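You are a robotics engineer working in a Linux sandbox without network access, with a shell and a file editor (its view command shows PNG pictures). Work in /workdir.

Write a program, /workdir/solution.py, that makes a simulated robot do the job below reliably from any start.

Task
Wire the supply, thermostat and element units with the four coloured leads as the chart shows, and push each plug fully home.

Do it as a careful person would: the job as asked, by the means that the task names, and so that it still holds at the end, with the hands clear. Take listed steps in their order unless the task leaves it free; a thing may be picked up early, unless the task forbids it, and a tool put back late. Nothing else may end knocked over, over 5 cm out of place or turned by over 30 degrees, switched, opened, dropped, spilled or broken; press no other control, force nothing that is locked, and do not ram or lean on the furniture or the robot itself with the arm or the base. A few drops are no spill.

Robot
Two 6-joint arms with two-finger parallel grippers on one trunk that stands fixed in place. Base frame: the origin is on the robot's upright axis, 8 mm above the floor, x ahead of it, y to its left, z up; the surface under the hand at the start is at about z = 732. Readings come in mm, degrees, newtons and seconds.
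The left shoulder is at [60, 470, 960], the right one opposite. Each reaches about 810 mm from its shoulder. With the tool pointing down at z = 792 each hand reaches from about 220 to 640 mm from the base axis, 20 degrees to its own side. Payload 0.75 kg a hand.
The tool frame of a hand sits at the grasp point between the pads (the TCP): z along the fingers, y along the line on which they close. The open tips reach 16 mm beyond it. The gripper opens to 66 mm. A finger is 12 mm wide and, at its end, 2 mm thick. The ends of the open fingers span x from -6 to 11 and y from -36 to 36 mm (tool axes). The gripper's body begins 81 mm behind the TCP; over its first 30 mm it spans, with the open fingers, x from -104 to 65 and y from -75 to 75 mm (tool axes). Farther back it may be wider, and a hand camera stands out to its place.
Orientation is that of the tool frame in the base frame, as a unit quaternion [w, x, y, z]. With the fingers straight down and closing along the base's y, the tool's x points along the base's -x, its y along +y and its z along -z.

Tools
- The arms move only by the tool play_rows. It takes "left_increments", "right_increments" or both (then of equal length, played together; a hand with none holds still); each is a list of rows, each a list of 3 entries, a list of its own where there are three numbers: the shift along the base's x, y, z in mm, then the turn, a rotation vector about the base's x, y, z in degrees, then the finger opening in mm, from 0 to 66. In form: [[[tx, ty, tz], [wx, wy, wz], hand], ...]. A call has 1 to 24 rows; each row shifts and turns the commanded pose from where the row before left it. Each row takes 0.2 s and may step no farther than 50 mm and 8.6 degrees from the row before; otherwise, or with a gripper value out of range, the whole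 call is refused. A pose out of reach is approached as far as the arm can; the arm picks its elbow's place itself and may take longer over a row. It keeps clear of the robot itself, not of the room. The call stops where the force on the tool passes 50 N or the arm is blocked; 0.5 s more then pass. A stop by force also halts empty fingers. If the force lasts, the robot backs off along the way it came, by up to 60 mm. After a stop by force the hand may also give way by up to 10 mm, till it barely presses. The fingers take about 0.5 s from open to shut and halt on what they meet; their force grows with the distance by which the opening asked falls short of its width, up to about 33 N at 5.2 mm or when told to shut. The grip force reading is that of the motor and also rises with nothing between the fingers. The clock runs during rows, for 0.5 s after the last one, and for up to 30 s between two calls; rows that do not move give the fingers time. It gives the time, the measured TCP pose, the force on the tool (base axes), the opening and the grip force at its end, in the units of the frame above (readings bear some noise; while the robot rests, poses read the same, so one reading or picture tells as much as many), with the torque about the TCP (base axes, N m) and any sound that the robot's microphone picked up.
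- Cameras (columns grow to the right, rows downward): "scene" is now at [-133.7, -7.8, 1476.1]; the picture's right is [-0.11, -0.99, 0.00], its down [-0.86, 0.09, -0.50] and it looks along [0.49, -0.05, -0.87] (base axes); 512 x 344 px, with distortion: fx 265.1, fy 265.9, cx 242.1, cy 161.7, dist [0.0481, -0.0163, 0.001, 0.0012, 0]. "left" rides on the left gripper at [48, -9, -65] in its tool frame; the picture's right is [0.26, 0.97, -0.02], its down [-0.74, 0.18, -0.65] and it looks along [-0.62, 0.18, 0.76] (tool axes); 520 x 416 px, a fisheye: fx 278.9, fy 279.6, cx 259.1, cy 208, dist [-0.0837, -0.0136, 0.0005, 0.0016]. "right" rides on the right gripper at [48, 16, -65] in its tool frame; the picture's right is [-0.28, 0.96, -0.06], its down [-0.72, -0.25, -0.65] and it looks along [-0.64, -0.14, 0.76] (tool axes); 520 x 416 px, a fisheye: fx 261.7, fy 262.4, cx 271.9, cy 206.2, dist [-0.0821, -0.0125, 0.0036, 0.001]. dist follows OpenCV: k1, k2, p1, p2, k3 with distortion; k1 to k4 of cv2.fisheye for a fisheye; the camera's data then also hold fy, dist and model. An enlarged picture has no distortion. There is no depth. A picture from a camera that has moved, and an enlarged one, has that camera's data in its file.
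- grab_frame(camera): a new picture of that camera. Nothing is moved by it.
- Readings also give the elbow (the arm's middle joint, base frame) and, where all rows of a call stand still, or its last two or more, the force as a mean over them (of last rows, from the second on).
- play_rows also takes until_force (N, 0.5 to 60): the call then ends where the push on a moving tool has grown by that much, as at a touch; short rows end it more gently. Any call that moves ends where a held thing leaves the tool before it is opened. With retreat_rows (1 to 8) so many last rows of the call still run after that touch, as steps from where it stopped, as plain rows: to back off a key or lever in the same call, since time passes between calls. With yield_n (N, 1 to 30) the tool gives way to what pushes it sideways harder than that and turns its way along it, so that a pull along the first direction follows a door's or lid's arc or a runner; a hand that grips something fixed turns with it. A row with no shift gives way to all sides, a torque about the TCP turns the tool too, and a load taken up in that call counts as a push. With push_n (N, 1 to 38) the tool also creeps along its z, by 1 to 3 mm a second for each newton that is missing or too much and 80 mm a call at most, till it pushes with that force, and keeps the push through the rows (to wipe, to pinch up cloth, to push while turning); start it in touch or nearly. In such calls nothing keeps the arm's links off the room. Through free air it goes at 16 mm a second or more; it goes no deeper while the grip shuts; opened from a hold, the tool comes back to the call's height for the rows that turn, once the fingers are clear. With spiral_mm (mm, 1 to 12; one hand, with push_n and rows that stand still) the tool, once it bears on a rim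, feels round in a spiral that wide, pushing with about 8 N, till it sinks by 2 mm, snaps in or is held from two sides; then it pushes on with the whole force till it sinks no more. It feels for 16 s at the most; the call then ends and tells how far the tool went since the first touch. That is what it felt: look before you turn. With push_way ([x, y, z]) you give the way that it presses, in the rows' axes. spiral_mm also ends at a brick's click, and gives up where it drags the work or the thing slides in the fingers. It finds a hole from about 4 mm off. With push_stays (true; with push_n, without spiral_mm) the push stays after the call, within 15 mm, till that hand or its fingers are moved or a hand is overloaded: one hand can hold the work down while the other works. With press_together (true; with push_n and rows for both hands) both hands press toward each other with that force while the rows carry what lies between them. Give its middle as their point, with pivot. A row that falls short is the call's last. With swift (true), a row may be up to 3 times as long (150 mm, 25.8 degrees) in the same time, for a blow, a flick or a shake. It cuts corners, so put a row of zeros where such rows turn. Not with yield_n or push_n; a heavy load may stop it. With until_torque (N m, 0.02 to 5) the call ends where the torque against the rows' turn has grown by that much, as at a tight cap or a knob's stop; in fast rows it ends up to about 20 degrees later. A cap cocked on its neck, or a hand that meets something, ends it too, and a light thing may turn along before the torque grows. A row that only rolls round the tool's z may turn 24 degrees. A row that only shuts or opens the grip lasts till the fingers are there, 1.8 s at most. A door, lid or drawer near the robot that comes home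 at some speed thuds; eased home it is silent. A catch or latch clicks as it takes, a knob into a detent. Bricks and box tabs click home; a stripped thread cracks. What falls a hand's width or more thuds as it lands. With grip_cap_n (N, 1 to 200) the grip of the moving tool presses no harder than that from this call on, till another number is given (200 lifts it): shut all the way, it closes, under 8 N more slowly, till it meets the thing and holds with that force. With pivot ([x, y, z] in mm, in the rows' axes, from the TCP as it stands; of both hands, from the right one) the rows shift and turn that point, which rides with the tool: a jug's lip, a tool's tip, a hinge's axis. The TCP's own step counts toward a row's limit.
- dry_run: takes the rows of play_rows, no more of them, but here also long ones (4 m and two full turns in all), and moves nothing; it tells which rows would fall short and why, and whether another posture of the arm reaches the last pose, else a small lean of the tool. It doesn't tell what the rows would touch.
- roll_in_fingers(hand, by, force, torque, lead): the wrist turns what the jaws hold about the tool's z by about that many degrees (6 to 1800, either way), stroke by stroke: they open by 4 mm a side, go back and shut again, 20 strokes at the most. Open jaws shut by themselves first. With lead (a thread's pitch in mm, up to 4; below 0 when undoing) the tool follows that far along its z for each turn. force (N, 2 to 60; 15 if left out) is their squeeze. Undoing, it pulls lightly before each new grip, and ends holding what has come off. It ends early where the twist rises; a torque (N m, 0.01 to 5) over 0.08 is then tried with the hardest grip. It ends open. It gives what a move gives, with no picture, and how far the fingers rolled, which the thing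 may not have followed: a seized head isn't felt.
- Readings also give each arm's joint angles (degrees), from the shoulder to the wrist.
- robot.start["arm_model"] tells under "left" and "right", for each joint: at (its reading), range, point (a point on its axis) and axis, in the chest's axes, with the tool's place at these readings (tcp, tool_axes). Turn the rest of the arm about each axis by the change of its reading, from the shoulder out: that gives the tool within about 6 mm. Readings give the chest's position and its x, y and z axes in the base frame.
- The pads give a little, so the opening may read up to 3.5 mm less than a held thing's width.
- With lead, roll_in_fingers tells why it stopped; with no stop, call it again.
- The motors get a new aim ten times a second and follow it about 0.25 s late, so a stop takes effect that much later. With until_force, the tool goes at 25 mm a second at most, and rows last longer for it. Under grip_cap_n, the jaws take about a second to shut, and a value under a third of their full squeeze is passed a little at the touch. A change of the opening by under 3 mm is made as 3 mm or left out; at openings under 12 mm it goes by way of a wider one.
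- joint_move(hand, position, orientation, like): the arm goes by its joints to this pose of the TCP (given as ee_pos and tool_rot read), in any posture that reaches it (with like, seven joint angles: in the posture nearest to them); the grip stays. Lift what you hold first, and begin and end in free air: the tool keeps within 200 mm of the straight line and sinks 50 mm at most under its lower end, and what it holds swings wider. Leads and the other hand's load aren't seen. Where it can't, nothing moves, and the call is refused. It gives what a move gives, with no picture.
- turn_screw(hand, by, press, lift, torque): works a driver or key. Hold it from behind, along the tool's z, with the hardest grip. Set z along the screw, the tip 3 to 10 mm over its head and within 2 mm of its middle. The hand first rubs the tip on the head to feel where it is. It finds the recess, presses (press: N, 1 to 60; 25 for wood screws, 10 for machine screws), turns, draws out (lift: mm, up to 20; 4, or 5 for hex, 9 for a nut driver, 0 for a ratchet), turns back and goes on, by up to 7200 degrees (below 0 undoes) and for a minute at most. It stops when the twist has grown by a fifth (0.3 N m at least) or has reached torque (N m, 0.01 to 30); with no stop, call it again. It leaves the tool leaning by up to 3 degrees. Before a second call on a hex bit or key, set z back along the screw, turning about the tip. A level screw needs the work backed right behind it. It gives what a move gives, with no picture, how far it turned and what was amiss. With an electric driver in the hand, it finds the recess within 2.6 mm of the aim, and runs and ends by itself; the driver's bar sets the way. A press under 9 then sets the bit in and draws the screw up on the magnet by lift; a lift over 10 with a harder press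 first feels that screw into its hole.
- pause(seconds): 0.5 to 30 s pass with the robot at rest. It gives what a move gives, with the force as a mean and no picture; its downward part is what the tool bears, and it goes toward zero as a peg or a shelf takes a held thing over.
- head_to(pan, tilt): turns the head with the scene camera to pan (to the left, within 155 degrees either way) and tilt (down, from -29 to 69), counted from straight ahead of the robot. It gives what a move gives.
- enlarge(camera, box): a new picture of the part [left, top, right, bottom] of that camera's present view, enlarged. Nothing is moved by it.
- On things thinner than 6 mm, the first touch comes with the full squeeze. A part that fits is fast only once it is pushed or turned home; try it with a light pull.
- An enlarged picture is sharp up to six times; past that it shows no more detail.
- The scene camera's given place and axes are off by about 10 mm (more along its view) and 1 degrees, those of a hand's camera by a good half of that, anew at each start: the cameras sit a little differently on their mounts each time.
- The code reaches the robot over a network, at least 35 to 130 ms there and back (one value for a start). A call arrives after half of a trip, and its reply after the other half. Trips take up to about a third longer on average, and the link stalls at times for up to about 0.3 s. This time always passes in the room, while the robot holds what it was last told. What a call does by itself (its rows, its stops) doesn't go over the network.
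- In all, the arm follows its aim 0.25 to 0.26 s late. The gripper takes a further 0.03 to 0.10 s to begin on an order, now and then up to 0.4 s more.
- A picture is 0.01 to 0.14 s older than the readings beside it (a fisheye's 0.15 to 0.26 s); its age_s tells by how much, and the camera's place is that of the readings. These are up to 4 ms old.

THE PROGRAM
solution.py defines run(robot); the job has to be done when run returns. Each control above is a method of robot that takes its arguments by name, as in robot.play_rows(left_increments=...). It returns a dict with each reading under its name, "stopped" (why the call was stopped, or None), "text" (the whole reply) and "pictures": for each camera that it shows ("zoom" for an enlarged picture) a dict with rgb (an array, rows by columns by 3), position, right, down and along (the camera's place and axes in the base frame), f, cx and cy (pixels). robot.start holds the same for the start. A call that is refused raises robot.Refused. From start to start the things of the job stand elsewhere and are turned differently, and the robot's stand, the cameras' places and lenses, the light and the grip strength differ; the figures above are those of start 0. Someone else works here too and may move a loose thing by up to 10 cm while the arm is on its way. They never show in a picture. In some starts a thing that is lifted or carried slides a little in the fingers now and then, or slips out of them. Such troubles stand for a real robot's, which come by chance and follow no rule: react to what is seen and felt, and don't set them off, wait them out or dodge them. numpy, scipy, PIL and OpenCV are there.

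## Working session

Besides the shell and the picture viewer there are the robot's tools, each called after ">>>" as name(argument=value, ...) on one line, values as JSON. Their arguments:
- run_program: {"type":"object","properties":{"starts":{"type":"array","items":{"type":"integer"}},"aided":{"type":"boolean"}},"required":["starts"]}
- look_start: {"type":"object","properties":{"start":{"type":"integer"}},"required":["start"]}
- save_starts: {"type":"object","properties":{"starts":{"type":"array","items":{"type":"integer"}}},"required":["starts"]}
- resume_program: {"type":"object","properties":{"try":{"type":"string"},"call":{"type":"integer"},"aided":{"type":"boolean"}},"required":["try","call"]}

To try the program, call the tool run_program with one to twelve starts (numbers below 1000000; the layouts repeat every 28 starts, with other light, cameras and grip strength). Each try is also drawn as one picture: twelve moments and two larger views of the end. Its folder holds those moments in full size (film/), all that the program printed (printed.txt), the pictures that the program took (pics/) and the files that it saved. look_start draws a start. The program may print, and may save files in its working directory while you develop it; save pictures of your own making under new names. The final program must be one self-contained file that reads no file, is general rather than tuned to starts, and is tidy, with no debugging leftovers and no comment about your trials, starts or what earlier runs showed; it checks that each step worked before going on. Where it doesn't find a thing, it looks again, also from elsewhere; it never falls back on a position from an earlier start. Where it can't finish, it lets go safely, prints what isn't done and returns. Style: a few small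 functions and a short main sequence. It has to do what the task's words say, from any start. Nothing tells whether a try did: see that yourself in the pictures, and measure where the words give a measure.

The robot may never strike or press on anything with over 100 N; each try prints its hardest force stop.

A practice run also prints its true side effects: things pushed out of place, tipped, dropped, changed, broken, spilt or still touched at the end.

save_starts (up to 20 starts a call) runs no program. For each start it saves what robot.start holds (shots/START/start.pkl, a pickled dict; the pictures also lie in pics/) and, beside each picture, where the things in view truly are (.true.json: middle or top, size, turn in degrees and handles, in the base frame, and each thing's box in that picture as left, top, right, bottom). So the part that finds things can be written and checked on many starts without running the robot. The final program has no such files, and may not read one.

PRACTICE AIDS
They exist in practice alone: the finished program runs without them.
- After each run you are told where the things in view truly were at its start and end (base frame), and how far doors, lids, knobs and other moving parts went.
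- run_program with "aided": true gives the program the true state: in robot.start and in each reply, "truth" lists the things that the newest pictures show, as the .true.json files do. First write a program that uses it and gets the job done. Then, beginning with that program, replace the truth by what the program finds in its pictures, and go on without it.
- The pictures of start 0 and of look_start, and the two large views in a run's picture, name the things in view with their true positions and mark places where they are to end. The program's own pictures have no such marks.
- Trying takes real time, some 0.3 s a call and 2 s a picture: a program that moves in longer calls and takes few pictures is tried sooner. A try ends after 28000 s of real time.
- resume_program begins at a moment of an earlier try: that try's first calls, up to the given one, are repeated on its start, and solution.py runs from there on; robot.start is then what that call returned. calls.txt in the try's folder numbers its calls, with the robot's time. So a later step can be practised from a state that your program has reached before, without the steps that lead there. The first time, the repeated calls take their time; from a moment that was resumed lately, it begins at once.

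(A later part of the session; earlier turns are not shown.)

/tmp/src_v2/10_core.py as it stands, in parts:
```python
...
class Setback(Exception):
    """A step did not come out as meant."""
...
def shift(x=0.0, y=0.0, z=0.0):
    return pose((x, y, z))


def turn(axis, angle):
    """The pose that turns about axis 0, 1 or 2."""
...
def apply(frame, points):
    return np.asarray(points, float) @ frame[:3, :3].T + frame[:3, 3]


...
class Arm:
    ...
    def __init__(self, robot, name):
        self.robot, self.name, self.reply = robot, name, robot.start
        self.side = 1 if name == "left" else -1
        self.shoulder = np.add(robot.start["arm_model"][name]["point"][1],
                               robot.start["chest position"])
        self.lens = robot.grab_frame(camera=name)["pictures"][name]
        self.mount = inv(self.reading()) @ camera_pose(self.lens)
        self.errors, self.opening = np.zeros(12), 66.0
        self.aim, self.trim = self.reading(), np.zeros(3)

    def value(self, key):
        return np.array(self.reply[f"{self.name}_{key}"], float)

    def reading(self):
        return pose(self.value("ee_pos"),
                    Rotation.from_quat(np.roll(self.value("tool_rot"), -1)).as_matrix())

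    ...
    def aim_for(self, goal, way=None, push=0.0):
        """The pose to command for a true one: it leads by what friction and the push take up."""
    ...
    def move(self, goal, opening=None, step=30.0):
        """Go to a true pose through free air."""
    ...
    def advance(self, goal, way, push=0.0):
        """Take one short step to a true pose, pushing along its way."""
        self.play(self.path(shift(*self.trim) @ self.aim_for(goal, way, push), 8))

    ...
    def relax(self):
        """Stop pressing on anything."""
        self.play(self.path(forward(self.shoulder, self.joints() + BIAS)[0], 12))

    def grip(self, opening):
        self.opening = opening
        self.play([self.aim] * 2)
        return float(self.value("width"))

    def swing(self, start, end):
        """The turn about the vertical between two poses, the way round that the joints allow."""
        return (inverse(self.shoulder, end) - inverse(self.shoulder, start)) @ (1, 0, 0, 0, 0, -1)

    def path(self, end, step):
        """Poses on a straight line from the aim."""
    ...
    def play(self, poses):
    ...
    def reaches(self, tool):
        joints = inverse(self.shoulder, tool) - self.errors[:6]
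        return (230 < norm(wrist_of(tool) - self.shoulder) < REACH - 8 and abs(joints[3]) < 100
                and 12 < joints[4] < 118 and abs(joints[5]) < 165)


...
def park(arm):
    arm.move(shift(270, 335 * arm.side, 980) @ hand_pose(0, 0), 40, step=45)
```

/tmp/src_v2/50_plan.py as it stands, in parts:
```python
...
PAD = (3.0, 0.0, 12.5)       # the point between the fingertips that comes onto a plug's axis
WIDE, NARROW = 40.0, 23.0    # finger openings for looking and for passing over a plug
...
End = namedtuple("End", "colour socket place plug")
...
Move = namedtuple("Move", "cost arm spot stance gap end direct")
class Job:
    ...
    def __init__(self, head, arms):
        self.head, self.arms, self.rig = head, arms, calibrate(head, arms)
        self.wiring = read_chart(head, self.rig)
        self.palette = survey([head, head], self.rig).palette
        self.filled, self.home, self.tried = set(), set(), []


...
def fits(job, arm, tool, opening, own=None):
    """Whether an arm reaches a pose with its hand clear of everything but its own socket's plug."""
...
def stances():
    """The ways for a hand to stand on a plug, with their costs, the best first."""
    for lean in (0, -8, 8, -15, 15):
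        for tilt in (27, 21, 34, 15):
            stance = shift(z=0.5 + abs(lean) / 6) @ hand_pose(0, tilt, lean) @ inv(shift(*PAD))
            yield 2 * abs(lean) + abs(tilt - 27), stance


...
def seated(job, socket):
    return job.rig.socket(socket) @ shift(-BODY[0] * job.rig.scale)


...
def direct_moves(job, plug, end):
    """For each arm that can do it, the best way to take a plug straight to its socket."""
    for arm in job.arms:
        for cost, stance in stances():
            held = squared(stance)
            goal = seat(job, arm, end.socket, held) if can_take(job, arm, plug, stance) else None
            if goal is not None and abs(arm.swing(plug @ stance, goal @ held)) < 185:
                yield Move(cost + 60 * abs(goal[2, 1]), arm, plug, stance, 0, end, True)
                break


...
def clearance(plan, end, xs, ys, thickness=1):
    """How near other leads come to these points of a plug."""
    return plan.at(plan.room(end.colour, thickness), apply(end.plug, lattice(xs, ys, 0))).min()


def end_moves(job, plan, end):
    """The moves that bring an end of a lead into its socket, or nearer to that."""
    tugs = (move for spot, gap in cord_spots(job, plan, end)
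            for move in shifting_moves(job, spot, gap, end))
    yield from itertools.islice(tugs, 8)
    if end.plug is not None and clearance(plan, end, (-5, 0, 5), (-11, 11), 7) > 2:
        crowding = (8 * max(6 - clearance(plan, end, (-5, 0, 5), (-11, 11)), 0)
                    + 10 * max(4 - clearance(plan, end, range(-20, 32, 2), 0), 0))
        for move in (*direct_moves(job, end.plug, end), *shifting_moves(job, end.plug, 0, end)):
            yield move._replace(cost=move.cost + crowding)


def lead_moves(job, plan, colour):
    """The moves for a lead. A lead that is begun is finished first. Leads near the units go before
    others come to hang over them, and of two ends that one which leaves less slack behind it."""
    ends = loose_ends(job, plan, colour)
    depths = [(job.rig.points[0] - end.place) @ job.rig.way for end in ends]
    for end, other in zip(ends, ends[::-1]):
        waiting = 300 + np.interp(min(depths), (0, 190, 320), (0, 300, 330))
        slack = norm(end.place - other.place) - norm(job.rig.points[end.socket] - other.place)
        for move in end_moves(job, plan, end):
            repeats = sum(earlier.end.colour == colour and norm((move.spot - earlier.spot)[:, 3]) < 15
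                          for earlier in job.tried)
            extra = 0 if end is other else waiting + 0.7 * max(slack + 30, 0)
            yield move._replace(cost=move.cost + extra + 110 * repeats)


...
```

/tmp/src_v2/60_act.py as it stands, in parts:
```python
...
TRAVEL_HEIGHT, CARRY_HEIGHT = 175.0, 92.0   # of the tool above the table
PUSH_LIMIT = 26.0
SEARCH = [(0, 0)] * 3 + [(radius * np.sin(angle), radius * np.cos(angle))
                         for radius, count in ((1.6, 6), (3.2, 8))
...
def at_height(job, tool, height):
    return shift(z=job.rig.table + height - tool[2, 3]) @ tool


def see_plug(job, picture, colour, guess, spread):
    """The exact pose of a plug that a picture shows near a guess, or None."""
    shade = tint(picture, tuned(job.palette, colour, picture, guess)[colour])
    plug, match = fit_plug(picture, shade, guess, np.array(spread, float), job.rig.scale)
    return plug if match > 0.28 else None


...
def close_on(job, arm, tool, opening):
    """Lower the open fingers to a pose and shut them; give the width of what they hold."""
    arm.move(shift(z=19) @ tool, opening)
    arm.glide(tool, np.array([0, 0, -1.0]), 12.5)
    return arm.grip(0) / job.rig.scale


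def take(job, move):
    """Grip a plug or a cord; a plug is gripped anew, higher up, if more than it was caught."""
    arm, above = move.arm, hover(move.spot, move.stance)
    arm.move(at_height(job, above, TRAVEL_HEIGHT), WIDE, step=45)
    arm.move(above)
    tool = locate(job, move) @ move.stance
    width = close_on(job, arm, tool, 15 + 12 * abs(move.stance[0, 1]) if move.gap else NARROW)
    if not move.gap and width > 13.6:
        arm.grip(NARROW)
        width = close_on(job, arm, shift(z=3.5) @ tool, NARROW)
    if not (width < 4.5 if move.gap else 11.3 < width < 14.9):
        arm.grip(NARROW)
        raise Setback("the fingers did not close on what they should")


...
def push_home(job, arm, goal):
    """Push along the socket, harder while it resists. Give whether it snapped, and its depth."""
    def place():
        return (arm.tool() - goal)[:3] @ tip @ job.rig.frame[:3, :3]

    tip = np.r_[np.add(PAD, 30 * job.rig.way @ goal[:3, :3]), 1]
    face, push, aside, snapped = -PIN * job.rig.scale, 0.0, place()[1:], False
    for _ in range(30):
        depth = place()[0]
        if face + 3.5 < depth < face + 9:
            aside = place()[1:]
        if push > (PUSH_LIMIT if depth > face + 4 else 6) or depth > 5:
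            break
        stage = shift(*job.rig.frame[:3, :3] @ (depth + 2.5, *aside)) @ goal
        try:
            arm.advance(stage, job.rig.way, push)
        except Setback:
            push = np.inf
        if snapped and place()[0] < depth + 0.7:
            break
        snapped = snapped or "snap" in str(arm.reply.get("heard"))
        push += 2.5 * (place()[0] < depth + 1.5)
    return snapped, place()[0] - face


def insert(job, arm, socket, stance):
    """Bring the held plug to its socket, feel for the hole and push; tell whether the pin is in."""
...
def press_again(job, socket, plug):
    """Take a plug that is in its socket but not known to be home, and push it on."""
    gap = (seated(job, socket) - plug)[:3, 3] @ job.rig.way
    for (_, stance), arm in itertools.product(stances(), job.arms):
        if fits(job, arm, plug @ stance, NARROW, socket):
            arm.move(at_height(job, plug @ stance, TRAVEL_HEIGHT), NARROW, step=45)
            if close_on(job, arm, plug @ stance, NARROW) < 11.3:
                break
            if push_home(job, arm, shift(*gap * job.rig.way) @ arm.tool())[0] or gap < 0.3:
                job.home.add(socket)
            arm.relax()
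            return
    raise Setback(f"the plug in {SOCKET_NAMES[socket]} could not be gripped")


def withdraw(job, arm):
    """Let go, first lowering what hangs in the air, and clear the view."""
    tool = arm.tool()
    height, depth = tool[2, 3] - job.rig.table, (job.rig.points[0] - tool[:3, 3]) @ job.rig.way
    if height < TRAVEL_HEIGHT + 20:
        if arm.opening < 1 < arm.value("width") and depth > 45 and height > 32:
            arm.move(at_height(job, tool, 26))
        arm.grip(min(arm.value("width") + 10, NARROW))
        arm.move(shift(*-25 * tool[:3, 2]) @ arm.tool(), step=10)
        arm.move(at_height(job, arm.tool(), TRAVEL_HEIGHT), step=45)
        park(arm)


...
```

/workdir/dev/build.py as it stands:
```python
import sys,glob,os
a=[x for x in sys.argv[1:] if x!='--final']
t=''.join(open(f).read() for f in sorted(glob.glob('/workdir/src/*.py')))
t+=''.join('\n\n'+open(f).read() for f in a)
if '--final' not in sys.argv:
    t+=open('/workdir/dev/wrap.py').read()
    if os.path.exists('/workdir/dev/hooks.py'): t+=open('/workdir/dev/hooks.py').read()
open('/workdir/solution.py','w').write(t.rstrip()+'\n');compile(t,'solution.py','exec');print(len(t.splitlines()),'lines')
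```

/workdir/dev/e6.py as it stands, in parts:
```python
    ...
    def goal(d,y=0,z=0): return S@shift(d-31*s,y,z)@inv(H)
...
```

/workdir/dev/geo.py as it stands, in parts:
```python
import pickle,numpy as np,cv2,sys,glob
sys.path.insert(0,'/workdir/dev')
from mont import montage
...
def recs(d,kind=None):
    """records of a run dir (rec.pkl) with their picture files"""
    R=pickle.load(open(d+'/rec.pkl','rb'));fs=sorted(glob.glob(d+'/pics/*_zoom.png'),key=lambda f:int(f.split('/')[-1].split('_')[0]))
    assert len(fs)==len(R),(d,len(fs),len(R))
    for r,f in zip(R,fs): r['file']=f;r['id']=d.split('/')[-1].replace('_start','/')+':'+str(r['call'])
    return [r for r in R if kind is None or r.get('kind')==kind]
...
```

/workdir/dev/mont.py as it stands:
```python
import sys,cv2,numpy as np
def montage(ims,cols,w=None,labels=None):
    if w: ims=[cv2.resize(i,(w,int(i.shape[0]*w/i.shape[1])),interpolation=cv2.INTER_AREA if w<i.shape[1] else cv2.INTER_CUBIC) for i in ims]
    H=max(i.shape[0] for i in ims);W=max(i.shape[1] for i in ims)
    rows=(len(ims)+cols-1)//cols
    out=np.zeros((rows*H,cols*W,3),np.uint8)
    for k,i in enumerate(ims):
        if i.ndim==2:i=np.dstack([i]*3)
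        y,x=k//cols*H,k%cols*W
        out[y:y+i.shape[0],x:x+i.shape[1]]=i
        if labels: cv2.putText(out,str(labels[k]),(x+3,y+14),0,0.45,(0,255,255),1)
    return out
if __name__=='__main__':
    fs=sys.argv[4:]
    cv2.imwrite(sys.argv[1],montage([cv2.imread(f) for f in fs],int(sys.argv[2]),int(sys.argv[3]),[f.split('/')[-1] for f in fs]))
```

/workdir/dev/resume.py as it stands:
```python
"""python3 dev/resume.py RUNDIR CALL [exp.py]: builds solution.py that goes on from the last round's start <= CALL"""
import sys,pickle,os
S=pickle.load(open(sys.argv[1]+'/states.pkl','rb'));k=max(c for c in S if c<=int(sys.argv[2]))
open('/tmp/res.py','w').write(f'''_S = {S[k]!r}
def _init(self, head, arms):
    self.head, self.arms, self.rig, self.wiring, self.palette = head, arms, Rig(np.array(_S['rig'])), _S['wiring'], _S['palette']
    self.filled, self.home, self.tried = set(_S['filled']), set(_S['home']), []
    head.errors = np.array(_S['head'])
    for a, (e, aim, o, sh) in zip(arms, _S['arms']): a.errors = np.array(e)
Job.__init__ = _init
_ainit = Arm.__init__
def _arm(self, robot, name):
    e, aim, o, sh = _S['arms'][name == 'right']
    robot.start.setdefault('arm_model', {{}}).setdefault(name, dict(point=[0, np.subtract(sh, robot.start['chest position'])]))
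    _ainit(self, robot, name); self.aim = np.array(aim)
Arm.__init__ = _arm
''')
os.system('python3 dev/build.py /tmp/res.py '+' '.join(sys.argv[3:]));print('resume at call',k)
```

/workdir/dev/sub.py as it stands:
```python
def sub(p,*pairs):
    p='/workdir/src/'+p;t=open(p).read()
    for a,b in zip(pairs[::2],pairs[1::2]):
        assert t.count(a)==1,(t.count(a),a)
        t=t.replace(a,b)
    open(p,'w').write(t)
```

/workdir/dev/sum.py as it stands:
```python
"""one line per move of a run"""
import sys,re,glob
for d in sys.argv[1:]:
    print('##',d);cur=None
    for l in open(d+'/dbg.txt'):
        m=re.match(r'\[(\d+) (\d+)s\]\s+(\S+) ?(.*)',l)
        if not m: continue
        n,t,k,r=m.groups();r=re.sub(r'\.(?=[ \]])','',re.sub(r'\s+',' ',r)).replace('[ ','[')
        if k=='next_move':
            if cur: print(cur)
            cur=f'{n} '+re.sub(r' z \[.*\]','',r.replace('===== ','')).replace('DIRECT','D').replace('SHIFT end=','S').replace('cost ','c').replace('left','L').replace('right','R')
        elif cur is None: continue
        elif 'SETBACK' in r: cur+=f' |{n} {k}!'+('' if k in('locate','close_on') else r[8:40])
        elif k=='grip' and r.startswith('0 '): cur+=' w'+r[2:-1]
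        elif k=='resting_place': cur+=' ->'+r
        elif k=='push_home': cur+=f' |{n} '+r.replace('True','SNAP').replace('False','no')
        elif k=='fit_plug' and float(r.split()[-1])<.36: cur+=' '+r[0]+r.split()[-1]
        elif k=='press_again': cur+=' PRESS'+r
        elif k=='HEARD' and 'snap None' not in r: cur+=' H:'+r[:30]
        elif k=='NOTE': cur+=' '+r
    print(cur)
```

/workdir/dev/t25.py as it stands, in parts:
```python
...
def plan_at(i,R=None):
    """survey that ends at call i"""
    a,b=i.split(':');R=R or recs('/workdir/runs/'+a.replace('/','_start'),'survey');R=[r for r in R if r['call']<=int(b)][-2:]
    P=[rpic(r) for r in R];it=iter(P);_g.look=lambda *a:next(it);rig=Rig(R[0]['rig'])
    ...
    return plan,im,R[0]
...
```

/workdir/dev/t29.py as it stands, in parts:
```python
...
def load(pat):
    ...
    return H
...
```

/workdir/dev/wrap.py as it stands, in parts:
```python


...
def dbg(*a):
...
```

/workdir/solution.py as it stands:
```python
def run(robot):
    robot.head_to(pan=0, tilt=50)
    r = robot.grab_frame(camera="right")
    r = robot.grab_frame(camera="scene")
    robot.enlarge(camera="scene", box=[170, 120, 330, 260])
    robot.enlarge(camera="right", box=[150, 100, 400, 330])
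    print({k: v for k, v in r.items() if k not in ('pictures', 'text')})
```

```bash
cd /workdir && python3 - <<'EOF'
import re
for l in open('runs/023_start24/dbg.txt'):
    m=re.match(r'\[(\d+) ',l)
    if m and (540<=int(m.group(1))<=579 or 668<=int(m.group(1))<=683): print(re.sub(r'\s+',' ',l)[:130])
EOF
```

```text
[540 532s] adv 0.00 [ 0.43 0.99 0.76 -0.02 0.04 0.41] [-11.6 13.1 1.6] 
[541 532s] adv 0.00 [-0.21 0.04 -0.98 0.01 0.04 0.32] [-12.1 12.9 1.8] 
[542 533s] adv 0.00 [-1.45 -0.36 -0.18 0.18 0.13 0.14] [-11.9 12.8 2.2] 
[543 534s] adv 2.50 [-0.87 -0.62 0.05 0.08 0.24 0.13] [-14.6 12.9 0.6] 
[544 535s] adv 2.50 [-1.17 -0.06 0.25 0.29 0.48 0.42] [-18.5 17.1 3.5] 
[545 536s] adv 5.00 [-0.82 -0.63 0.07 0.15 0.5 0.64] [-18.3 17.9 2.5] 
[546 537s] adv 5.00 [-0.51 -0.31 0.18 0.16 0.5 0.66] [-21.1 18.2 3.2] 
[547 537s] adv 5.00 [-2.28 -0.33 0.16 0.3 0.71 0.57] [-24. 20.4 5.5] 
[548 538s] adv 7.50 [-2.24 -0.4 0.16 0.4 0.82 0.71] [-16.7 10.9 6.5] 
[549 539s] adv 10.00 [-2.26 -0.39 0.06 0.4 0.82 0.71] [-31.5 24.4 5.9] 
[550 540s] adv 12.50 [-1.38 -0.51 -0.24 0.29 0.72 0.7 ] [-13.2 2.5 7.4] 
[551 541s] adv 15.00 [-2.38 -0.32 -0.26 0.3 0.83 0.7 ] [-36.2 24.7 3.4] 
[552 542s] adv 17.50 [-2.15 -0.42 -0.35 0.3 0.83 0.7 ] [-40.9 28.6 6.9] 
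[553 544s] HEARD None stopped in row 2 (left hand): the force on the tool passed its limit at 50 N (the readings are from after th
[553 544s] push_home False [-4.02 0.12 -0.45] 
[555 545s] grip 22.20 22.30 
[559 551s] fit_plug scene [ 0.5 0.04 0.01 7.54 -0.56 -0.04] 0.45 
[559 551s] fit_plug scene [-5.53 -0.08 -0.01 -5.9 -0.19 -0.04] 0.49 
[560 551s] fit_plug scene [ 0.75 -0.12 0. 3.83 -0.44 -0.77] 0.46 
[561 551s] fit_plug scene [-0.05 0.03 0.06 9.85 -0.08 0.65] 0.36 
[564 557s] adv 0.00 [-1.59 3.6 -5.46 0.54 0.49 0.35] [-9.7 12.6 2.7] 
[565 558s] adv 0.00 [-0.37 1.33 -2.2 0.54 0.36 0.39] [-9.6 13.6 2.6] 
[566 559s] adv 0.00 [ 0.22 0.88 -1.17 0.48 0.26 0.61] [-5.1 6. 3.2] 
[567 560s] adv 0.00 [-0.67 0.65 -1.48 0.62 0.37 0.5 ] [-7.1 9.3 3.9] 
[568 560s] adv 0.00 [-0.38 0.33 -0.58 0.61 0.37 0.5 ] [-9.7 12.1 3.7] 
[569 561s] adv 0.00 [-0.49 0. 0.51 0.64 0.36 0.38] [-9.8 11.9 3.7] 
[570 562s] grip 0 12.20 
[570 562s] close_on [-0.39 -0.5 0.12 0.61 0.37 0.49] 12.88 
[571 563s] adv 0.00 [-2.31 -0.34 0.33 1.14 0.43 0.35] [-16.9 19.5 4.3] 
[572 564s] adv 2.50 [-2.2 -0.35 0.37 0.99 0.78 0.54] [-21.1 22.1 6.5] 
[573 565s] adv 5.00 [-2.08 -0.6 0.2 0.78 0.57 0.84] [-5.1 -2.3 8. ] 
[574 566s] adv 7.50 [-2.41 -0.45 0.18 0.82 0.68 0.73] [-22. 15.9 6.6] 
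[575 567s] adv 10.00 [-2.43 -0.41 0.3 1.04 0.78 0.8 ] [-28.9 22.6 5. ] 
[576 568s] adv 12.50 [-2.27 -0.52 0.28 0.93 0.78 0.77] [-31.5 24.2 5.6] 
[577 569s] adv 15.00 [-2.14 -0.38 0.17 0.91 0.9 0.88] [-36.9 27.2 5.7] 
[578 570s] HEARD None stopped in row 2 (left hand): the force on the tool passed its limit at 50 N (the readings are from after th
[578 570s] push_home False [-5.15 0.29 -0.33] 
[579 571s] press_again 4 
[668 667s] adv 0.00 [-0.64 -0.86 -0.42 0.29 0.04 -0.21] [-2.5 3. 2.9] 
[669 668s] adv 0.00 [-0.27 -1.11 0.77 0.2 -0.06 -0.37] [ 1.9 -3.1 3.6] 
[670 669s] adv 0.00 [-1.57 1.94 -4.1 0.22 0.19 -0.09] [ 4.5 -6. 1.6] 
[671 669s] adv 0.00 [-1.96 2.18 -3.08 0.29 0.07 0.03] [-6.9 8.3 1.5] 
[672 670s] adv 0.00 [ 0.89 1.15 1.82 -0.03 -0.03 -0.02] [-11.3 15.4 2.4] 
[673 671s] adv 0.00 [0.44 1.8 0.54 0.3 0.07 0.05] [-9.4 10.7 3.4] 
[674 672s] grip 0 12.60 
[674 672s] close_on [0.04 1.3 0.24 0.27 0.06 0.16] 13.31 
[675 673s] adv 0.00 [-2.49 -0.1 0.31 0.27 0.43 0.48] [-16.9 20.4 3.2] 
[676 674s] adv 2.50 [-2.25 -0.42 0.42 0.5 0.64 0.58] [-15. 11.4 4.4] 
[677 675s] adv 5.00 [-2.27 -0.51 0.42 0.5 0.64 0.58] [-25.3 23. 4.4] 
[678 676s] adv 7.50 [-2.19 -0.58 0.38 0.19 0.75 0.86] [-21.1 15.3 3.8] 
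[679 677s] adv 10.00 [-2.06 -0.66 0.38 0.23 0.76 0.75] [-25.7 18.8 3.7] 
[680 678s] adv 12.50 [-0.96 -0.81 0.58 0.27 0.76 0.66] [-28.4 22.4 3.4] 
[681 678s] HEARD snap None 
[681 678s] adv 15.00 [ 0.52 -1.01 0.3 0.14 0.65 0.76] [-32.5 24.2 1.2] snap 
[682 679s] adv 15.00 [-2.24 -0.85 0.31 0.57 0.88 0.56] [-37.1 29.4 3.6] 
[682 679s] push_home True [ 0.75 -0.55 -0.21] 
[683 681s] press_again 4 
```

```bash
cd /workdir && python3 - <<'EOF'
import pickle,re
for d in ('022_start8','023_start17'):
    st,c=pickle.load(open(f'runs/{d}/calls.pkl','rb'))
    L=open(f'runs/{d}/dbg.txt').read().splitlines()
    for i,(n,kw,r) in enumerate(c):
        if 'out of reach' in r.get('text',''):
            print(d,i+1,r['text'][:420].replace('\n',' | '));print('   ',r['left_joint angles'], r['left_ee_pos'])
            for l in L:
                k=int(re.match(r'\[(\d+)',l).group(1))
                if i-3<=k<=i+8: print('      ',l[:150])
EOF
python3 dev/sum.py runs/022_start9 runs/022_start11 | cut -c1-330
```

```text
022_start8 355 time_s: 396.1 | left_ee_pos: [416.7, 107.7, 905.1] | left_tool_rot: [-0.138, 0.739, -0.627, -0.201] | left_ft_force: [-8.1, 11.1, 1.0] | left_moment: [-0.06, -0.21, -0.02] | left_width: 40.0 | left_gripper_force: 0.1 | left_joint angles: [49.9, 64.2, 0.0, 17.3, -13.8, 123.7, 144.2] | left_elbow: [251.0, 243.0, 1037.0] | left hand out of reach, approached as far as the arm can: row 14 (row 14: joint 5 at its end (1 is at the shoulder);
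    [49.9, 64.2, 0.0, 17.3, -13.8, 123.7, 144.2] [416.7, 107.7, 905.1]
       [351 390s] fit_plug scene [ 0.23 -0.47 -0.03  1.04 -0.6   0.03] 0.47
       [351 390s] fit_plug scene [ 0.82 -0.04  0.01  0.88 -0.59 -0.71] 0.43
       [352 390s] fit_plug scene [ 0.68  0.3  -0.01  6.82 -0.8  -0.3 ] 0.41
       [352 390s] fit_plug scene [  1.17  -0.45   0.06 -13.13  -0.99  -1.61] 0.39
       [354 390s] next_move ===== red 4 left DIRECT [416. 122. 740. 100.] z [ 0.45  0.   -0.89] cost 27
       [356 397s]    grip 23.00 23.20
       [360 404s] fit_plug scene [ 0.72  0.03 -0.02 17.56 -0.46  0.27] 0.41
       [361 404s] fit_plug scene [ 0.29 -0.46 -0.02  0.77 -0.5   0.1 ] 0.48
       [361 404s] fit_plug scene [ 0.78 -0.05  0.02  0.61 -0.72 -0.71] 0.44
       [362 404s] fit_plug scene [ 0.69  0.31 -0.    6.62 -0.84 -0.24] 0.42
       [362 404s] fit_plug scene [  1.23  -0.49   0.05 -13.65  -0.65  -1.51] 0.39
023_start17 125 time_s: 129.9 | left_ee_pos: [448.6, 97.2, 915.9] | left_tool_rot: [0.165, -0.675, 0.708, 0.124] | left_ft_force: [-9.9, 12.1, -0.1] | left_moment: [-0.09, 0.1, -0.03] | left_width: 40.0 | left_gripper_force: 0.0 | left_joint angles: [50.3, 61.0, 0.0, 20.3, -19.4, 113.5, 132.1] | left_elbow: [246.0, 246.1, 1052.8] | left hand out of reach, approached as far as the arm can: row 13 (row 13: the arm is stretched; short by 6.0 mm and 2.0 
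    [50.3, 61.0, 0.0, 20.3, -19.4, 113.5, 132.1] [448.6, 97.2, 915.9]
       [122 125s] fit_plug scene [ 0.69 -0.44  0.05 -4.6  -0.5  -0.17] 0.46
       [124 125s] next_move ===== green 2 left DIRECT [446. 122. 753.  90.] z [ 0.36  0.   -0.93] cost 14
       [126 131s]    grip 23.00 22.90
       [130 138s] fit_plug scene [ 0.7  -0.44  0.06 -4.66 -0.49 -0.14] 0.46
       [132 138s] next_move ===== green 2 left DIRECT [446. 122. 753.  90.] z [ 0.36  0.   -0.93] cost 124
## runs/022_start9
78 blue 6 R D [472 -156 751 -80] c403 w13.7 w13.7 |125 SNAP [1.03 0.53 -0.81]
133 blue 1 L D [307 243 751 105] c6 w11.9 H:None stopped in row 1 (left ha |170 no [-2.56 -0.16 0.02] w12.2 |195 SNAP [1.04 0.41 -0.48] PRESS1
204 green 7 R D [320 -185 751 -90] c500 w11.9 |241 SNAP [1.01 -0.54 -0.79]
250 green 2 L D [401 215 751 85] c0 w11.9 |284 SNAP [-1.73 -0.22 0.32]
293 brown 0 L D [468 155 751 75] c508 w0.0
313 brown 0 L D [451 154 751 75] c486 w13.0 w13.7 |350 no [-19.74 -1.96 -5.26] |364 no [-18.53 -2.85 -3.48] |378 no [-17.82 -2.56 -3.12] |392 no [-17.25 -2.19 -3.89] |406 no [-16.98 0.45 -2.48] |428 SNAP [-1.81 1.17 0.59]
437 brown 3 L S206 [406 108 751 -99] c262 w1.8 ->[443 210 751 -98]
459 brown 3 L S206 [456 208 751 -88] c278 w0.0 ->[444 230 751 -110]
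482 brown 3 L S146 [436 148 751 -92] c232 w1.8 ->[425 251 751 -103]
504 brown 3 L D [451 120 751 -70] c70 w12.2 |542 no [-3.32 -0.7 0.16] w12.2 |568 SNAP [0.02 -0.14 0.11] PRESS3
578 red 5 R D [277 -83 751 -100] c610 w11.9 |614 SNAP [1.25 -0.44 -1.04]
624 red 4 R D [298 93 751 90] c0 w12.2 |661 SNAP [0.82 -0.71 -0.33]
## runs/022_start11
83 green 2 L D [355 252 743 90] c439 w12.5 |109 no [-14.36 -0.1 0.16] |132 SNAP [-0.31 -0 0.34]
140 green 7 R S50 [472 -123 743 0] c175 w2.6 ->[393 -125 743 5]
162 green 7 R D [432 -157 743 -55] c0 w12.5 |196 SNAP [-0.95 0.62 0.57]
205 brown 0 L D [313 296 743 100] c523 w12.2 |244 SNAP [0.83 -0.1 -0.51]
253 brown 3 L D [436 -70 743 -60] c16 w12.2 |291 SNAP [0.58 -0.03 0.19]
301 blue 6 R D [323 -207 743 -90] c604 w12.2 |335 SNAP [-1.23 0.67 0.77]
345 blue 1 L S98? [246 112 743 140] c201 w2.3 ->[375 175 743 172]
370 blue 1 L D [309 221 743 105] c0 w12.5 |396 no [-13.94 0.25 -0.77] |420 SNAP [0.26 -0.09 0.02]
430 red 4 R D [332 150 743 110] c635 w12.5 |464 SNAP [-0.64 0.52 0.7 ]
474 red 5 R S0 [313 -160 743 -160] c154 w15.8 w12.2 ->[370 -207 743 155] H:thud None
507 red 5 R S0 [344 -192 743 -175] c154 r0.32 w15.5 w15.5
539 red 5 R S38 [378 -189 743 -159] c203 w2.6 ->[359 -89 743 -85] H:thud None
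562 red 5 R S62 [397 -172 743 -136] c221 |565 locate!
574 red 5 R S86 [411 -151 743 -121] c227 |577 locate!
586 red 5 R S0 [340 -184 743 -175] c264 w12.5 ->[341 -109 743 155]
610 red 5 R D [330 -155 743 170] c22 w12.5 |639 no [-12.36 1.49 -0.69] |654 no [-12.56 0.73 0.08] H:None stopped in row 1 (right h |680 SNAP [-0.02 -0.05 0.46]
```

```bash
cd /workdir && diff -rq src /tmp/src_v2; python3 dev/build.py; python3 - <<'EOF'
import re,pickle
st,c=pickle.load(open('runs/022_start11/calls.pkl','rb'))
for l in open('runs/022_start11/dbg.txt'):
    m=re.match(r'\[(\d+) ',l)
    if m and (474<=int(m.group(1))<=562) and 'adv' not in l and 'scene' not in l: print(re.sub(r'\s+',' ',l)[:150])
for k in list(range(494,502))+list(range(550,557)):
    r=c[k-1][2];print(k,r.get('right_ee_pos'),r.get('right_width'),r.get('heard'),r.get('right_joint angles'))
EOF
grep -l thud runs/02[0-3]*/dbg.txt; grep -c thud runs/02[23]*/dbg.txt | grep -v ':0'
```

```text
1238 lines
[474 513s] next_move ===== red 5 right SHIFT end=0 [ 313. -160. 743. -160.] z [ 0.45 0. -0.89] cost 154 
[478 524s] fit_plug right [ 2.01 -0.25 -0.13 -11.83 0.04 2.45] 0.49 
[478 524s] locate [ 2.01 -0.25 0. 0. 0. 2.43] 
[486 532s] grip 0 15.80 
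[486 532s] close_on [ 0.3 0.84 0.26 -0.32 0.27 -0.07] 16.46 
[487 533s] grip 23.00 22.80 
[495 541s] grip 0 12.20 
[495 541s] close_on [-0.4 -0.89 -0.66 0.15 -0.36 -0.06] 12.71 
[495 541s] resting_place [ 370. -207. 743. 155.] 
[498 548s] carry 12.2 [0.06 0.53 5.11] 
[499 554s] grip 22.20 22.40 
[501 557s] HEARD thud None 
[507 562s] next_move ===== red 5 right SHIFT end=0 [ 344. -192. 743. -175.] z [ 0.45 0. -0.89] cost 154 
[511 573s] fit_plug right [ 3.33 -1.57 0.17 -4.76 0.38 -1.85] 0.32 
[511 573s] locate [ 3.33 -1.57 0. 0. 0. -1.86] 
[519 580s] grip 0 15.50 
[519 580s] close_on [ 1.62 1.41 0.8 0.07 -0.36 0.04] 16.14 
[520 582s] grip 23.00 23.40 
[528 590s] grip 0 15.50 
[528 590s] close_on [ 0.36 0.08 -1.01 0.31 -0.83 -0.4 ] 16.14 
[529 591s] grip 23.00 22.40 
[530 592s] grip 23.00 22.40 
[539 602s] next_move ===== red 5 right SHIFT end=38 [ 378. -189. 743. -159.] z [-0.45 0. -0.89] cost 203 
[542 608s] locate [ 0.04 -0.31 -2. 0. 0. -7.55] 
[550 615s] grip 0 2.60 
[550 615s] close_on [ 1.3 -1.89 0.67 -0.49 0.26 -0.62] 2.71 
[550 615s] resting_place [359. -89. 743. -85.] 
[553 623s] carry 2.3 [3.22 1.99 3.7 ] 
[554 624s] grip 12.30 12.20 
[557 631s] HEARD thud None 
[562 631s] next_move ===== red 5 right SHIFT end=62 [ 397. -172. 743. -136.] z [-0.36 0. -0.93] cost 221 
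494 [312.0, -167.1, 754.1] 22.8 None [46.6, 45.0, 0.0, 86.2, 7.5, 74.8, -162.9]
495 [312.4, -166.9, 753.4] 12.2 None [46.6, 45.0, 0.0, 86.2, 7.5, 74.6, -163.0]
496 [313.4, -165.6, 822.2] 12.2 None [46.6, 37.5, 0.0, 85.1, 7.1, 83.6, -161.7]
497 [367.2, -213.8, 819.9] 12.2 None [30.9, 32.8, 0.0, 93.9, 19.1, 72.0, -136.8]
498 [365.8, -214.3, 753.2] 12.2 None [30.6, 41.0, 0.0, 94.7, 21.0, 63.8, -141.0]
499 [364.8, -214.8, 750.8] 22.4 None [30.6, 41.3, 0.0, 94.7, 21.0, 63.8, -140.9]
500 [374.7, -218.7, 772.4] 22.4 None [29.6, 39.3, 0.0, 93.0, 20.0, 67.5, -140.0]
501 [379.3, -217.2, 902.7] 22.4 thud [29.7, 26.5, 0.0, 86.8, 18.0, 85.3, -132.4]
550 [372.4, -189.2, 751.1] 2.6 None [49.5, 29.6, 0.0, 121.5, -67.0, 17.6, 94.5]
551 [374.0, -190.5, 824.7] 2.3 None [49.6, 17.8, 0.0, 120.7, -41.2, 26.1, 67.1]
552 [352.2, -97.0, 817.1] 2.3 None [43.4, 28.6, 0.0, 102.2, 33.1, 39.9, -79.5]
553 [351.1, -96.8, 750.8] 2.3 None [43.6, 37.2, 0.0, 103.3, 41.7, 31.5, -90.5]
554 [350.0, -98.3, 749.0] 12.2 None [43.6, 37.4, 0.0, 103.3, 41.2, 31.7, -89.8]
555 [352.0, -108.2, 771.1] 12.2 None [42.4, 33.6, 0.0, 104.6, 38.4, 34.3, -87.9]
556 [357.1, -108.0, 900.7] 12.2 None [42.4, 19.2, 0.0, 98.7, 25.5, 51.7, -70.6]
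runs/022_start11/dbg.txt
runs/022_start11/dbg.txt:2
```

```bash
cd /workdir && cat dev/t25.py; python3 - <<'EOF'
import sys;sys.path.insert(0,'dev')
from geo import *
R=[r for r in recs('runs/022_start11') if 470<=r['call']<=612 and r.get('kind') in('survey','locate')]
R=[r for i,r in enumerate(R) if r['kind']=='locate' or (i+1<len(R) and R[i+1]['kind']=='survey')][:8]
cv2.imwrite('view/m.png',montage([cv2.imread(r['file']) for r in R],4,370,[r['id'] for r in R]))
EOF
```

```text
from t17 import *
import geo as _g
def plan_at(i,R=None):
    """survey that ends at call i"""
    a,b=i.split(':');R=R or recs('/workdir/runs/'+a.replace('/','_start'),'survey');R=[r for r in R if r['call']<=int(b)][-2:]
    P=[rpic(r) for r in R];it=iter(P);_g.look=lambda *a:next(it);rig=Rig(R[0]['rig'])
    plan=survey([0,0],rig,R[0]['palette'])
    im=np.hstack([p.sample(p.rgb,h) for p,h in zip(P,np.hsplit(plan.grid,2))])[::-1,::-1,::-1]
    return plan,im,R[0]
if __name__=='__main__':
    ims=[]
    for i in sys.argv[1:]:
        plan,im,r=plan_at(i);ims.append(np.vstack([im[90:],draw(plan)[90:]]))
    cv2.imwrite('view/m.png',montage(ims,3,500,labels=sys.argv[1:]))
```

View /workdir/view/m.png

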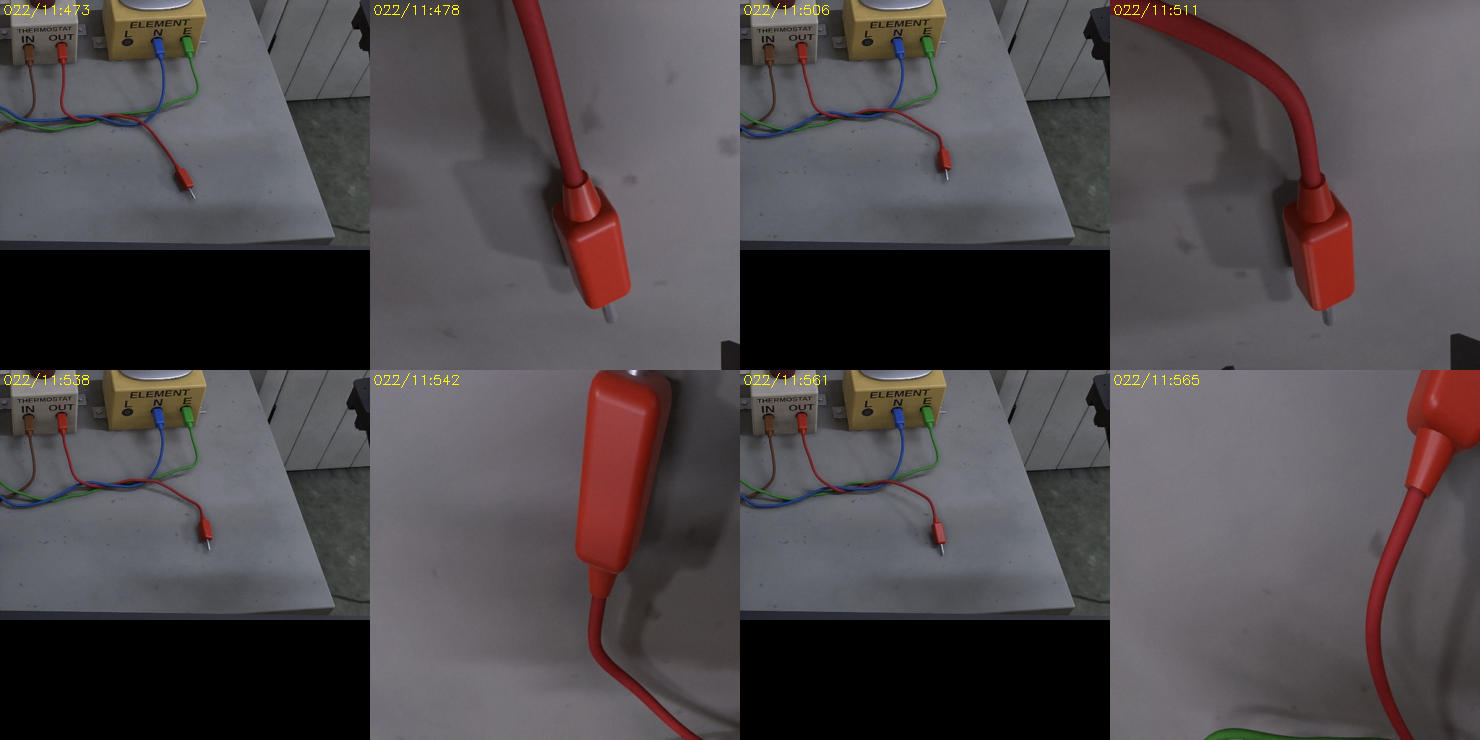

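```bash
cd /workdir && python3 - <<'EOF'
import sys;sys.path.insert(0,'dev')
from sub import sub
sub('10_core.py',
'''        self.aim, self.trim = self.reading(), np.zeros(3)
''','''        self.aim, self.trim, self.origin = self.reading(), np.zeros(3), self.reading()
''',
'''        self.opening = opening
        self.play([self.aim] * 2)
''','''        self.opening, self.origin = opening, self.origin if opening else self.tool()
        self.play([self.aim] * 2)
''')
sub('50_plan.py',
'''        self.filled, self.home, self.tried = set(), set(), []
''','''        self.filled, self.home, self.tried, self.pressed = set(), set(), [], []
''',
'''            if goal is not None and abs(arm.swing(plug @ stance, goal @ held)) < 185:
                yield Move(cost + 60 * abs(goal[2, 1]), arm, plug, stance, 0, end, True)
                break
''','''            swing = np.inf if goal is None else abs(arm.swing(plug @ stance, goal @ held))
            if swing < 220:
                cost += 60 * abs(goal[2, 1]) + 2 * max(swing - 180, 0)
                yield Move(cost, arm, plug, stance, 0, end, True)
                break
''',
'''        crowding = (8 * max(6 - clearance(plan, end, (-5, 0, 5), (-11, 11)), 0)
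                    + 10 * max(4 - clearance(plan, end, range(-20, 32, 2), 0), 0))
''','''        crowding = (8 * max(6 - clearance(plan, end, (-5, 0, 5), (-11, 11)), 0)
                    + 10 * max(4 - clearance(plan, end, range(-20, 32, 2), 0), 0)
                    + 260 * (clearance(plan, end, range(-11, 12, 2), (-4, 0, 4), 2) < 1))
''',
'''            repeats = sum(earlier.end.colour == colour and norm((move.spot - earlier.spot)[:, 3]) < 15
                          for earlier in job.tried)
            extra = 0 if end is other else waiting + 0.7 * max(slack + 30, 0)
            yield move._replace(cost=move.cost + extra + 110 * repeats)
''','''            extra = 0 if end is other else waiting + 0.7 * max(slack + 30, 0)
            yield move._replace(cost=move.cost + extra + staleness(job, move))
''',
'''def lead_moves(job, plan, colour):
''','''def staleness(job, move):
    """The cost of doing again what has not brought an end home so far."""
    return sum(110 * (norm((move.spot - earlier.spot)[:, 3]) < 15)
               + 25 * (not move.direct and not earlier.direct)
               for earlier in job.tried if earlier.end.socket == move.end.socket)


def lead_moves(job, plan, colour):
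''')
sub('60_act.py',
'''PUSH_LIMIT = 26.0
''','''PUSH_LIMIT, GIVE_LIMIT = 34.0, 76.0         # of a push, and of how far the arm yields under it
''',
'''def see_plug(job,''','''def aloft(job, arm, tool, height):
    """A pose brought to a height, or as near to that as the arm reaches."""
    while height > 80 and not arm.reaches(at_height(job, tool, height)):
        height -= 15
    return at_height(job, tool, height)


def see_plug(job,''',
'''    arm.move(at_height(job, above, TRAVEL_HEIGHT), WIDE, step=45)
''','''    arm.move(aloft(job, arm, above, TRAVEL_HEIGHT), WIDE, step=45)
''',
'''    face, push, aside, snapped = -PIN * job.rig.scale, 0.0, place()[1:], False
    for _ in range(30):
''','''    face, push, aside, snapped = -PIN * job.rig.scale, 0.0, place()[1:], False
    most = GIVE_LIMIT / norm((arm.aim_for(goal, way, 1) - arm.aim_for(goal, way))[:3, 3])
    for _ in range(36):
''',
'''    tip = np.r_[np.add(PAD, 30 * job.rig.way @ goal[:3, :3]), 1]
''','''    way = job.rig.way
    tip = np.r_[np.add(PAD, 30 * way @ goal[:3, :3]), 1]
''',
'''        stage = shift(*job.rig.frame[:3, :3] @ (depth + 2.5, *aside)) @ goal
        try:
            arm.advance(stage, job.rig.way, push)
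''','''        lead = 2.5 if push < 6 or snapped else 0.5 + 0.15 * max(push - most, 0)
        stage = shift(*job.rig.frame[:3, :3] @ (depth + lead, *aside)) @ goal
        try:
            arm.advance(stage, way, min(push, 10 if snapped else most))
''',
'''    """Take a plug that is in its socket but not known to be home, and push it on."""
    gap = (seated(job, socket) - plug)[:3, 3] @ job.rig.way
    for (_, stance), arm in itertools.product(stances(), job.arms):
        if fits(job, arm, plug @ stance, NARROW, socket):
            arm.move(at_height(job, plug @ stance, TRAVEL_HEIGHT), NARROW, step=45)
            if close_on(job, arm, plug @ stance, NARROW) < 11.3:
                break
            if push_home(job, arm, shift(*gap * job.rig.way) @ arm.tool())[0] or gap < 0.3:
                job.home.add(socket)
            arm.relax()
            return
    raise Setback(f"the plug in {SOCKET_NAMES[socket]} could not be gripped")
''','''    """Push on a plug that is in its socket but not known to be home, each time with another grip:
    behind its body or on it, with the nearer arm or the other."""
    arms, grips = sorted(job.arms, key=lambda arm: norm(plug[:3, 3] - arm.shoulder)), []
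    for arm, spot in itertools.product(arms, (plug @ shift(-23, 0, -2.5), plug)):
        grips += [(arm, spot @ stance) for _, stance in stances()
                  if fits(job, arm, spot @ stance, NARROW, socket)][:1]
    if not grips:
        raise Setback(f"the plug in {SOCKET_NAMES[socket]} is out of reach")
    arm, tool = grips[job.pressed.count(socket) % len(grips)]
    job.pressed.append(socket)
    arm.move(aloft(job, arm, tool, TRAVEL_HEIGHT), NARROW, step=45)
    if close_on(job, arm, tool, NARROW) < 1:
        raise Setback(f"the fingers missed the plug in {SOCKET_NAMES[socket]}")
    gap = (seated(job, socket) - plug)[:3, 3] @ job.rig.way
    if push_home(job, arm, shift(*(gap + 1) * job.rig.way) @ arm.tool())[0] or gap < 0.3:
        job.home.add(socket)
    arm.relax()
''',
'''    """Let go, first lowering what hangs in the air, and clear the view."""
    tool = arm.tool()
    height, depth = tool[2, 3] - job.rig.table, (job.rig.points[0] - tool[:3, 3]) @ job.rig.way
    if height < TRAVEL_HEIGHT + 20:
        if arm.opening < 1 < arm.value("width") and depth > 45 and height > 32:
            arm.move(at_height(job, tool, 26))
        arm.grip(min(arm.value("width") + 10, NARROW))
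        arm.move(shift(*-25 * tool[:3, 2]) @ arm.tool(), step=10)
        arm.move(at_height(job, arm.tool(), TRAVEL_HEIGHT), step=45)
        park(arm)
''','''    """Let go, first lowering what hangs in the air, and clear the view. A hand that a cord holds
    back returns to where it last shut, since the cord was slack there."""
    tool = arm.tool()
    height, depth = tool[2, 3] - job.rig.table, (job.rig.points[0] - tool[:3, 3]) @ job.rig.way
    if height > TRAVEL_HEIGHT + 20:
        return
    if arm.opening < 1 < arm.value("width") and depth > 45 and height > 32:
        arm.move(at_height(job, tool, 26))
    arm.grip(min(arm.value("width") + 18, 30))
    try:
        arm.move(shift(*-38 * (height < 70) * tool[:3, 2]) @ arm.tool(), step=10)
        arm.move(aloft(job, arm, arm.tool(), TRAVEL_HEIGHT), 66, step=25)
        park(arm)
    except Setback:
        if arm.opening > WIDE:
            arm.move(at_height(job, arm.origin, 75), step=20)
        raise
''')
EOF
python3 - <<'EOF'
import sys;sys.path.insert(0,'/workdir/dev')
import re
from t25 import *
# how often does the new "cord over the plug" test fire on plug grips that were chosen?
ims=[];lab=[];n=0
for d in sorted(glob.glob('/workdir/runs/02[23]_start*')):
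    R=recs(d,'survey');t=open(d+'/dbg.txt').read()
    for k,col,s,x in re.findall(r'\[(\d+) \d+s\] next_move ===== (\w+) (\d) \w+ (?:DIRECT|SHIFT end=0) \[([^\]]*)',t):
        i=d.split('/')[-1].replace('_start','/')+':'+k;plan,im,r=plan_at(i,R);v=np.array(x.split(),float)
        end=End(col,int(s),v[:3],shift(*v[:3])@turn(2,v[3]));n+=1
        c=clearance(plan,end,range(-11,12,2),(-4,0,4),2)
        if c<2.5:
            q=apply(inv(plan.frame),v[:3]);ims.append(cv2.getRectSubPix(np.ascontiguousarray(im),(90,90),(float(im.shape[1]-1-q[1]),float(im.shape[0]-1-q[0]))));lab.append(f'{i} {col[:2]} {c:.1f}')
print(n,lab);cv2.imwrite('/workdir/view/m.png',montage(ims,6,230,lab))
EOF
```

```text
167 ['022/10:226 re 1.0', '022/9:293 br 0.0', '022/9:313 br 0.0', '022/9:504 br 2.2', '023/18:230 re 0.0', '023/27:250 br 1.0']
```

View /workdir/view/m.png

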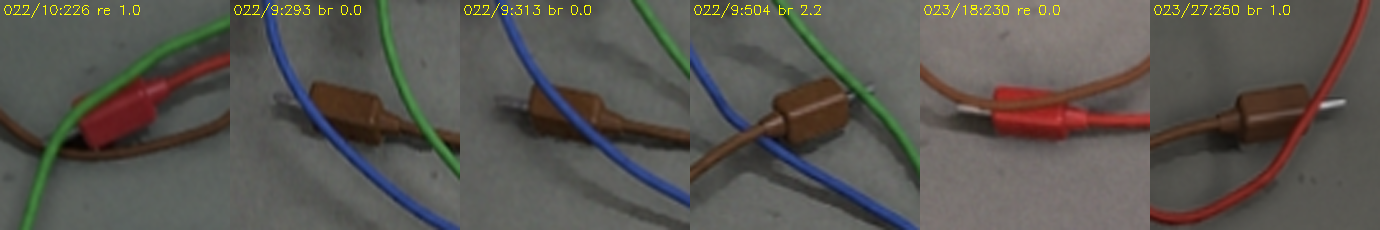

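```bash
cd /workdir && grep -n "260 \*" src/50_plan.py && sed -i 's/(-4, 0, 4), 2) < 1))/(-4, 0, 4), 2) < 1.5))/' src/50_plan.py && grep -n "260 \*" src/50_plan.py
python3 dev/resume.py runs/023_start24 560
```

```text
154:                    + 260 * (clearance(plan, end, range(-11, 12, 2), (-4, 0, 4), 2) < 1))
154:                    + 260 * (clearance(plan, end, range(-11, 12, 2), (-4, 0, 4), 2) < 1.5))
1283 lines
resume at call 558
```

>>> resume_program(try="023_start24", call=558)

```text
start 24: the program crashed; ended at 555 s after 9 calls; force stops 6, the hardest at 50 N; side effects: none; picture: runs/026_start24/film.png
truly, at the start (base frame, mm): blue lead middle [256.0, 130.0, 741.0]; blue plug middle [291.0, 346.0, 745.0], turned -53.0 degrees; blue plug middle [289.0, -99.0, 745.0], turned -41.0 degrees; red lead middle [351.0, 183.0, 743.0]; red plug middle [432.0, 322.0, 745.0], turned -42.0 degrees; red plug middle [308.0, 35.0, 746.0], turned -100.0 degrees; green lead middle [371.0, 50.0, 742.0]; green plug middle [322.0, 281.0, 745.0], turned -87.0 degrees; green plug middle [330.0, -143.0, 745.0], turned -96.0 degrees; brown lead middle [464.0, 132.0, 741.0]; brown plug middle [528.0, 315.0, 745.0], turned -119.0 degrees; brown plug middle [432.0, -59.0, 745.0], turned -119.0 degrees
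truly, at the end (base frame, mm): blue lead middle [256.0, 130.0, 741.0]; blue plug middle [291.0, 346.0, 745.0], turned -53.0 degrees; blue plug middle [289.0, -99.0, 745.0], turned -41.0 degrees; red lead middle [410.0, -33.0, 762.0]; red plug middle [495.0, 16.0, 781.0], turned -95.0 degrees; red plug middle [494.0, -82.0, 781.0], turned 87.0 degrees; green lead middle [391.0, 57.0, 743.0]; green plug middle [325.0, 283.0, 745.0], turned -67.0 degrees; green plug middle [329.0, -147.0, 745.0], turned -89.0 degrees; brown lead middle [415.0, 162.0, 758.0]; brown plug middle [517.0, 247.0, 781.0], turned 97.0 degrees; brown plug middle [504.0, 63.0, 781.0], turned -97.0 degrees
Traceback (most recent call last):
  File "solution.py", line 1280, in run
    try: _run2(robot)
         ~~~~~^^^^^^^
  File "solution.py", line 1210, in run
    try: _run(_LOG)
         ~~~~^^^^^^
  File "solution.py", line 1166, in run
    wire(job, troubles)
    ~~~~^^^^^^^^^^^^^^^
  File "solution.py", line 1149, in wire
    if not work(job):
           ~~~~^^^^^
  File "solution.py", line 1131, in work
    press_again(job, *proud.popitem())
    ~~~~~~~~~~~^^^^^^^^^^^^^^^^^^^^^^^
  File "solution.py", line 1220, in g
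    try: r = f(*a, **k)
             ~^^^^^^^^^
  File "solution.py", line 1061, in press_again
    arm, tool = grips[job.pressed.count(socket) % len(grips)]
                      ^^^^^^^^^^^
AttributeError: 'Job' object has no attribute 'pressed'
```

```bash
cd /workdir && sed -i "s/    head.errors = np.array(_S\['head'\])/    head.errors = np.array(_S['head']); self.pressed = []/" dev/resume.py && python3 dev/resume.py runs/023_start24 560
```

```text
1283 lines
resume at call 558
```

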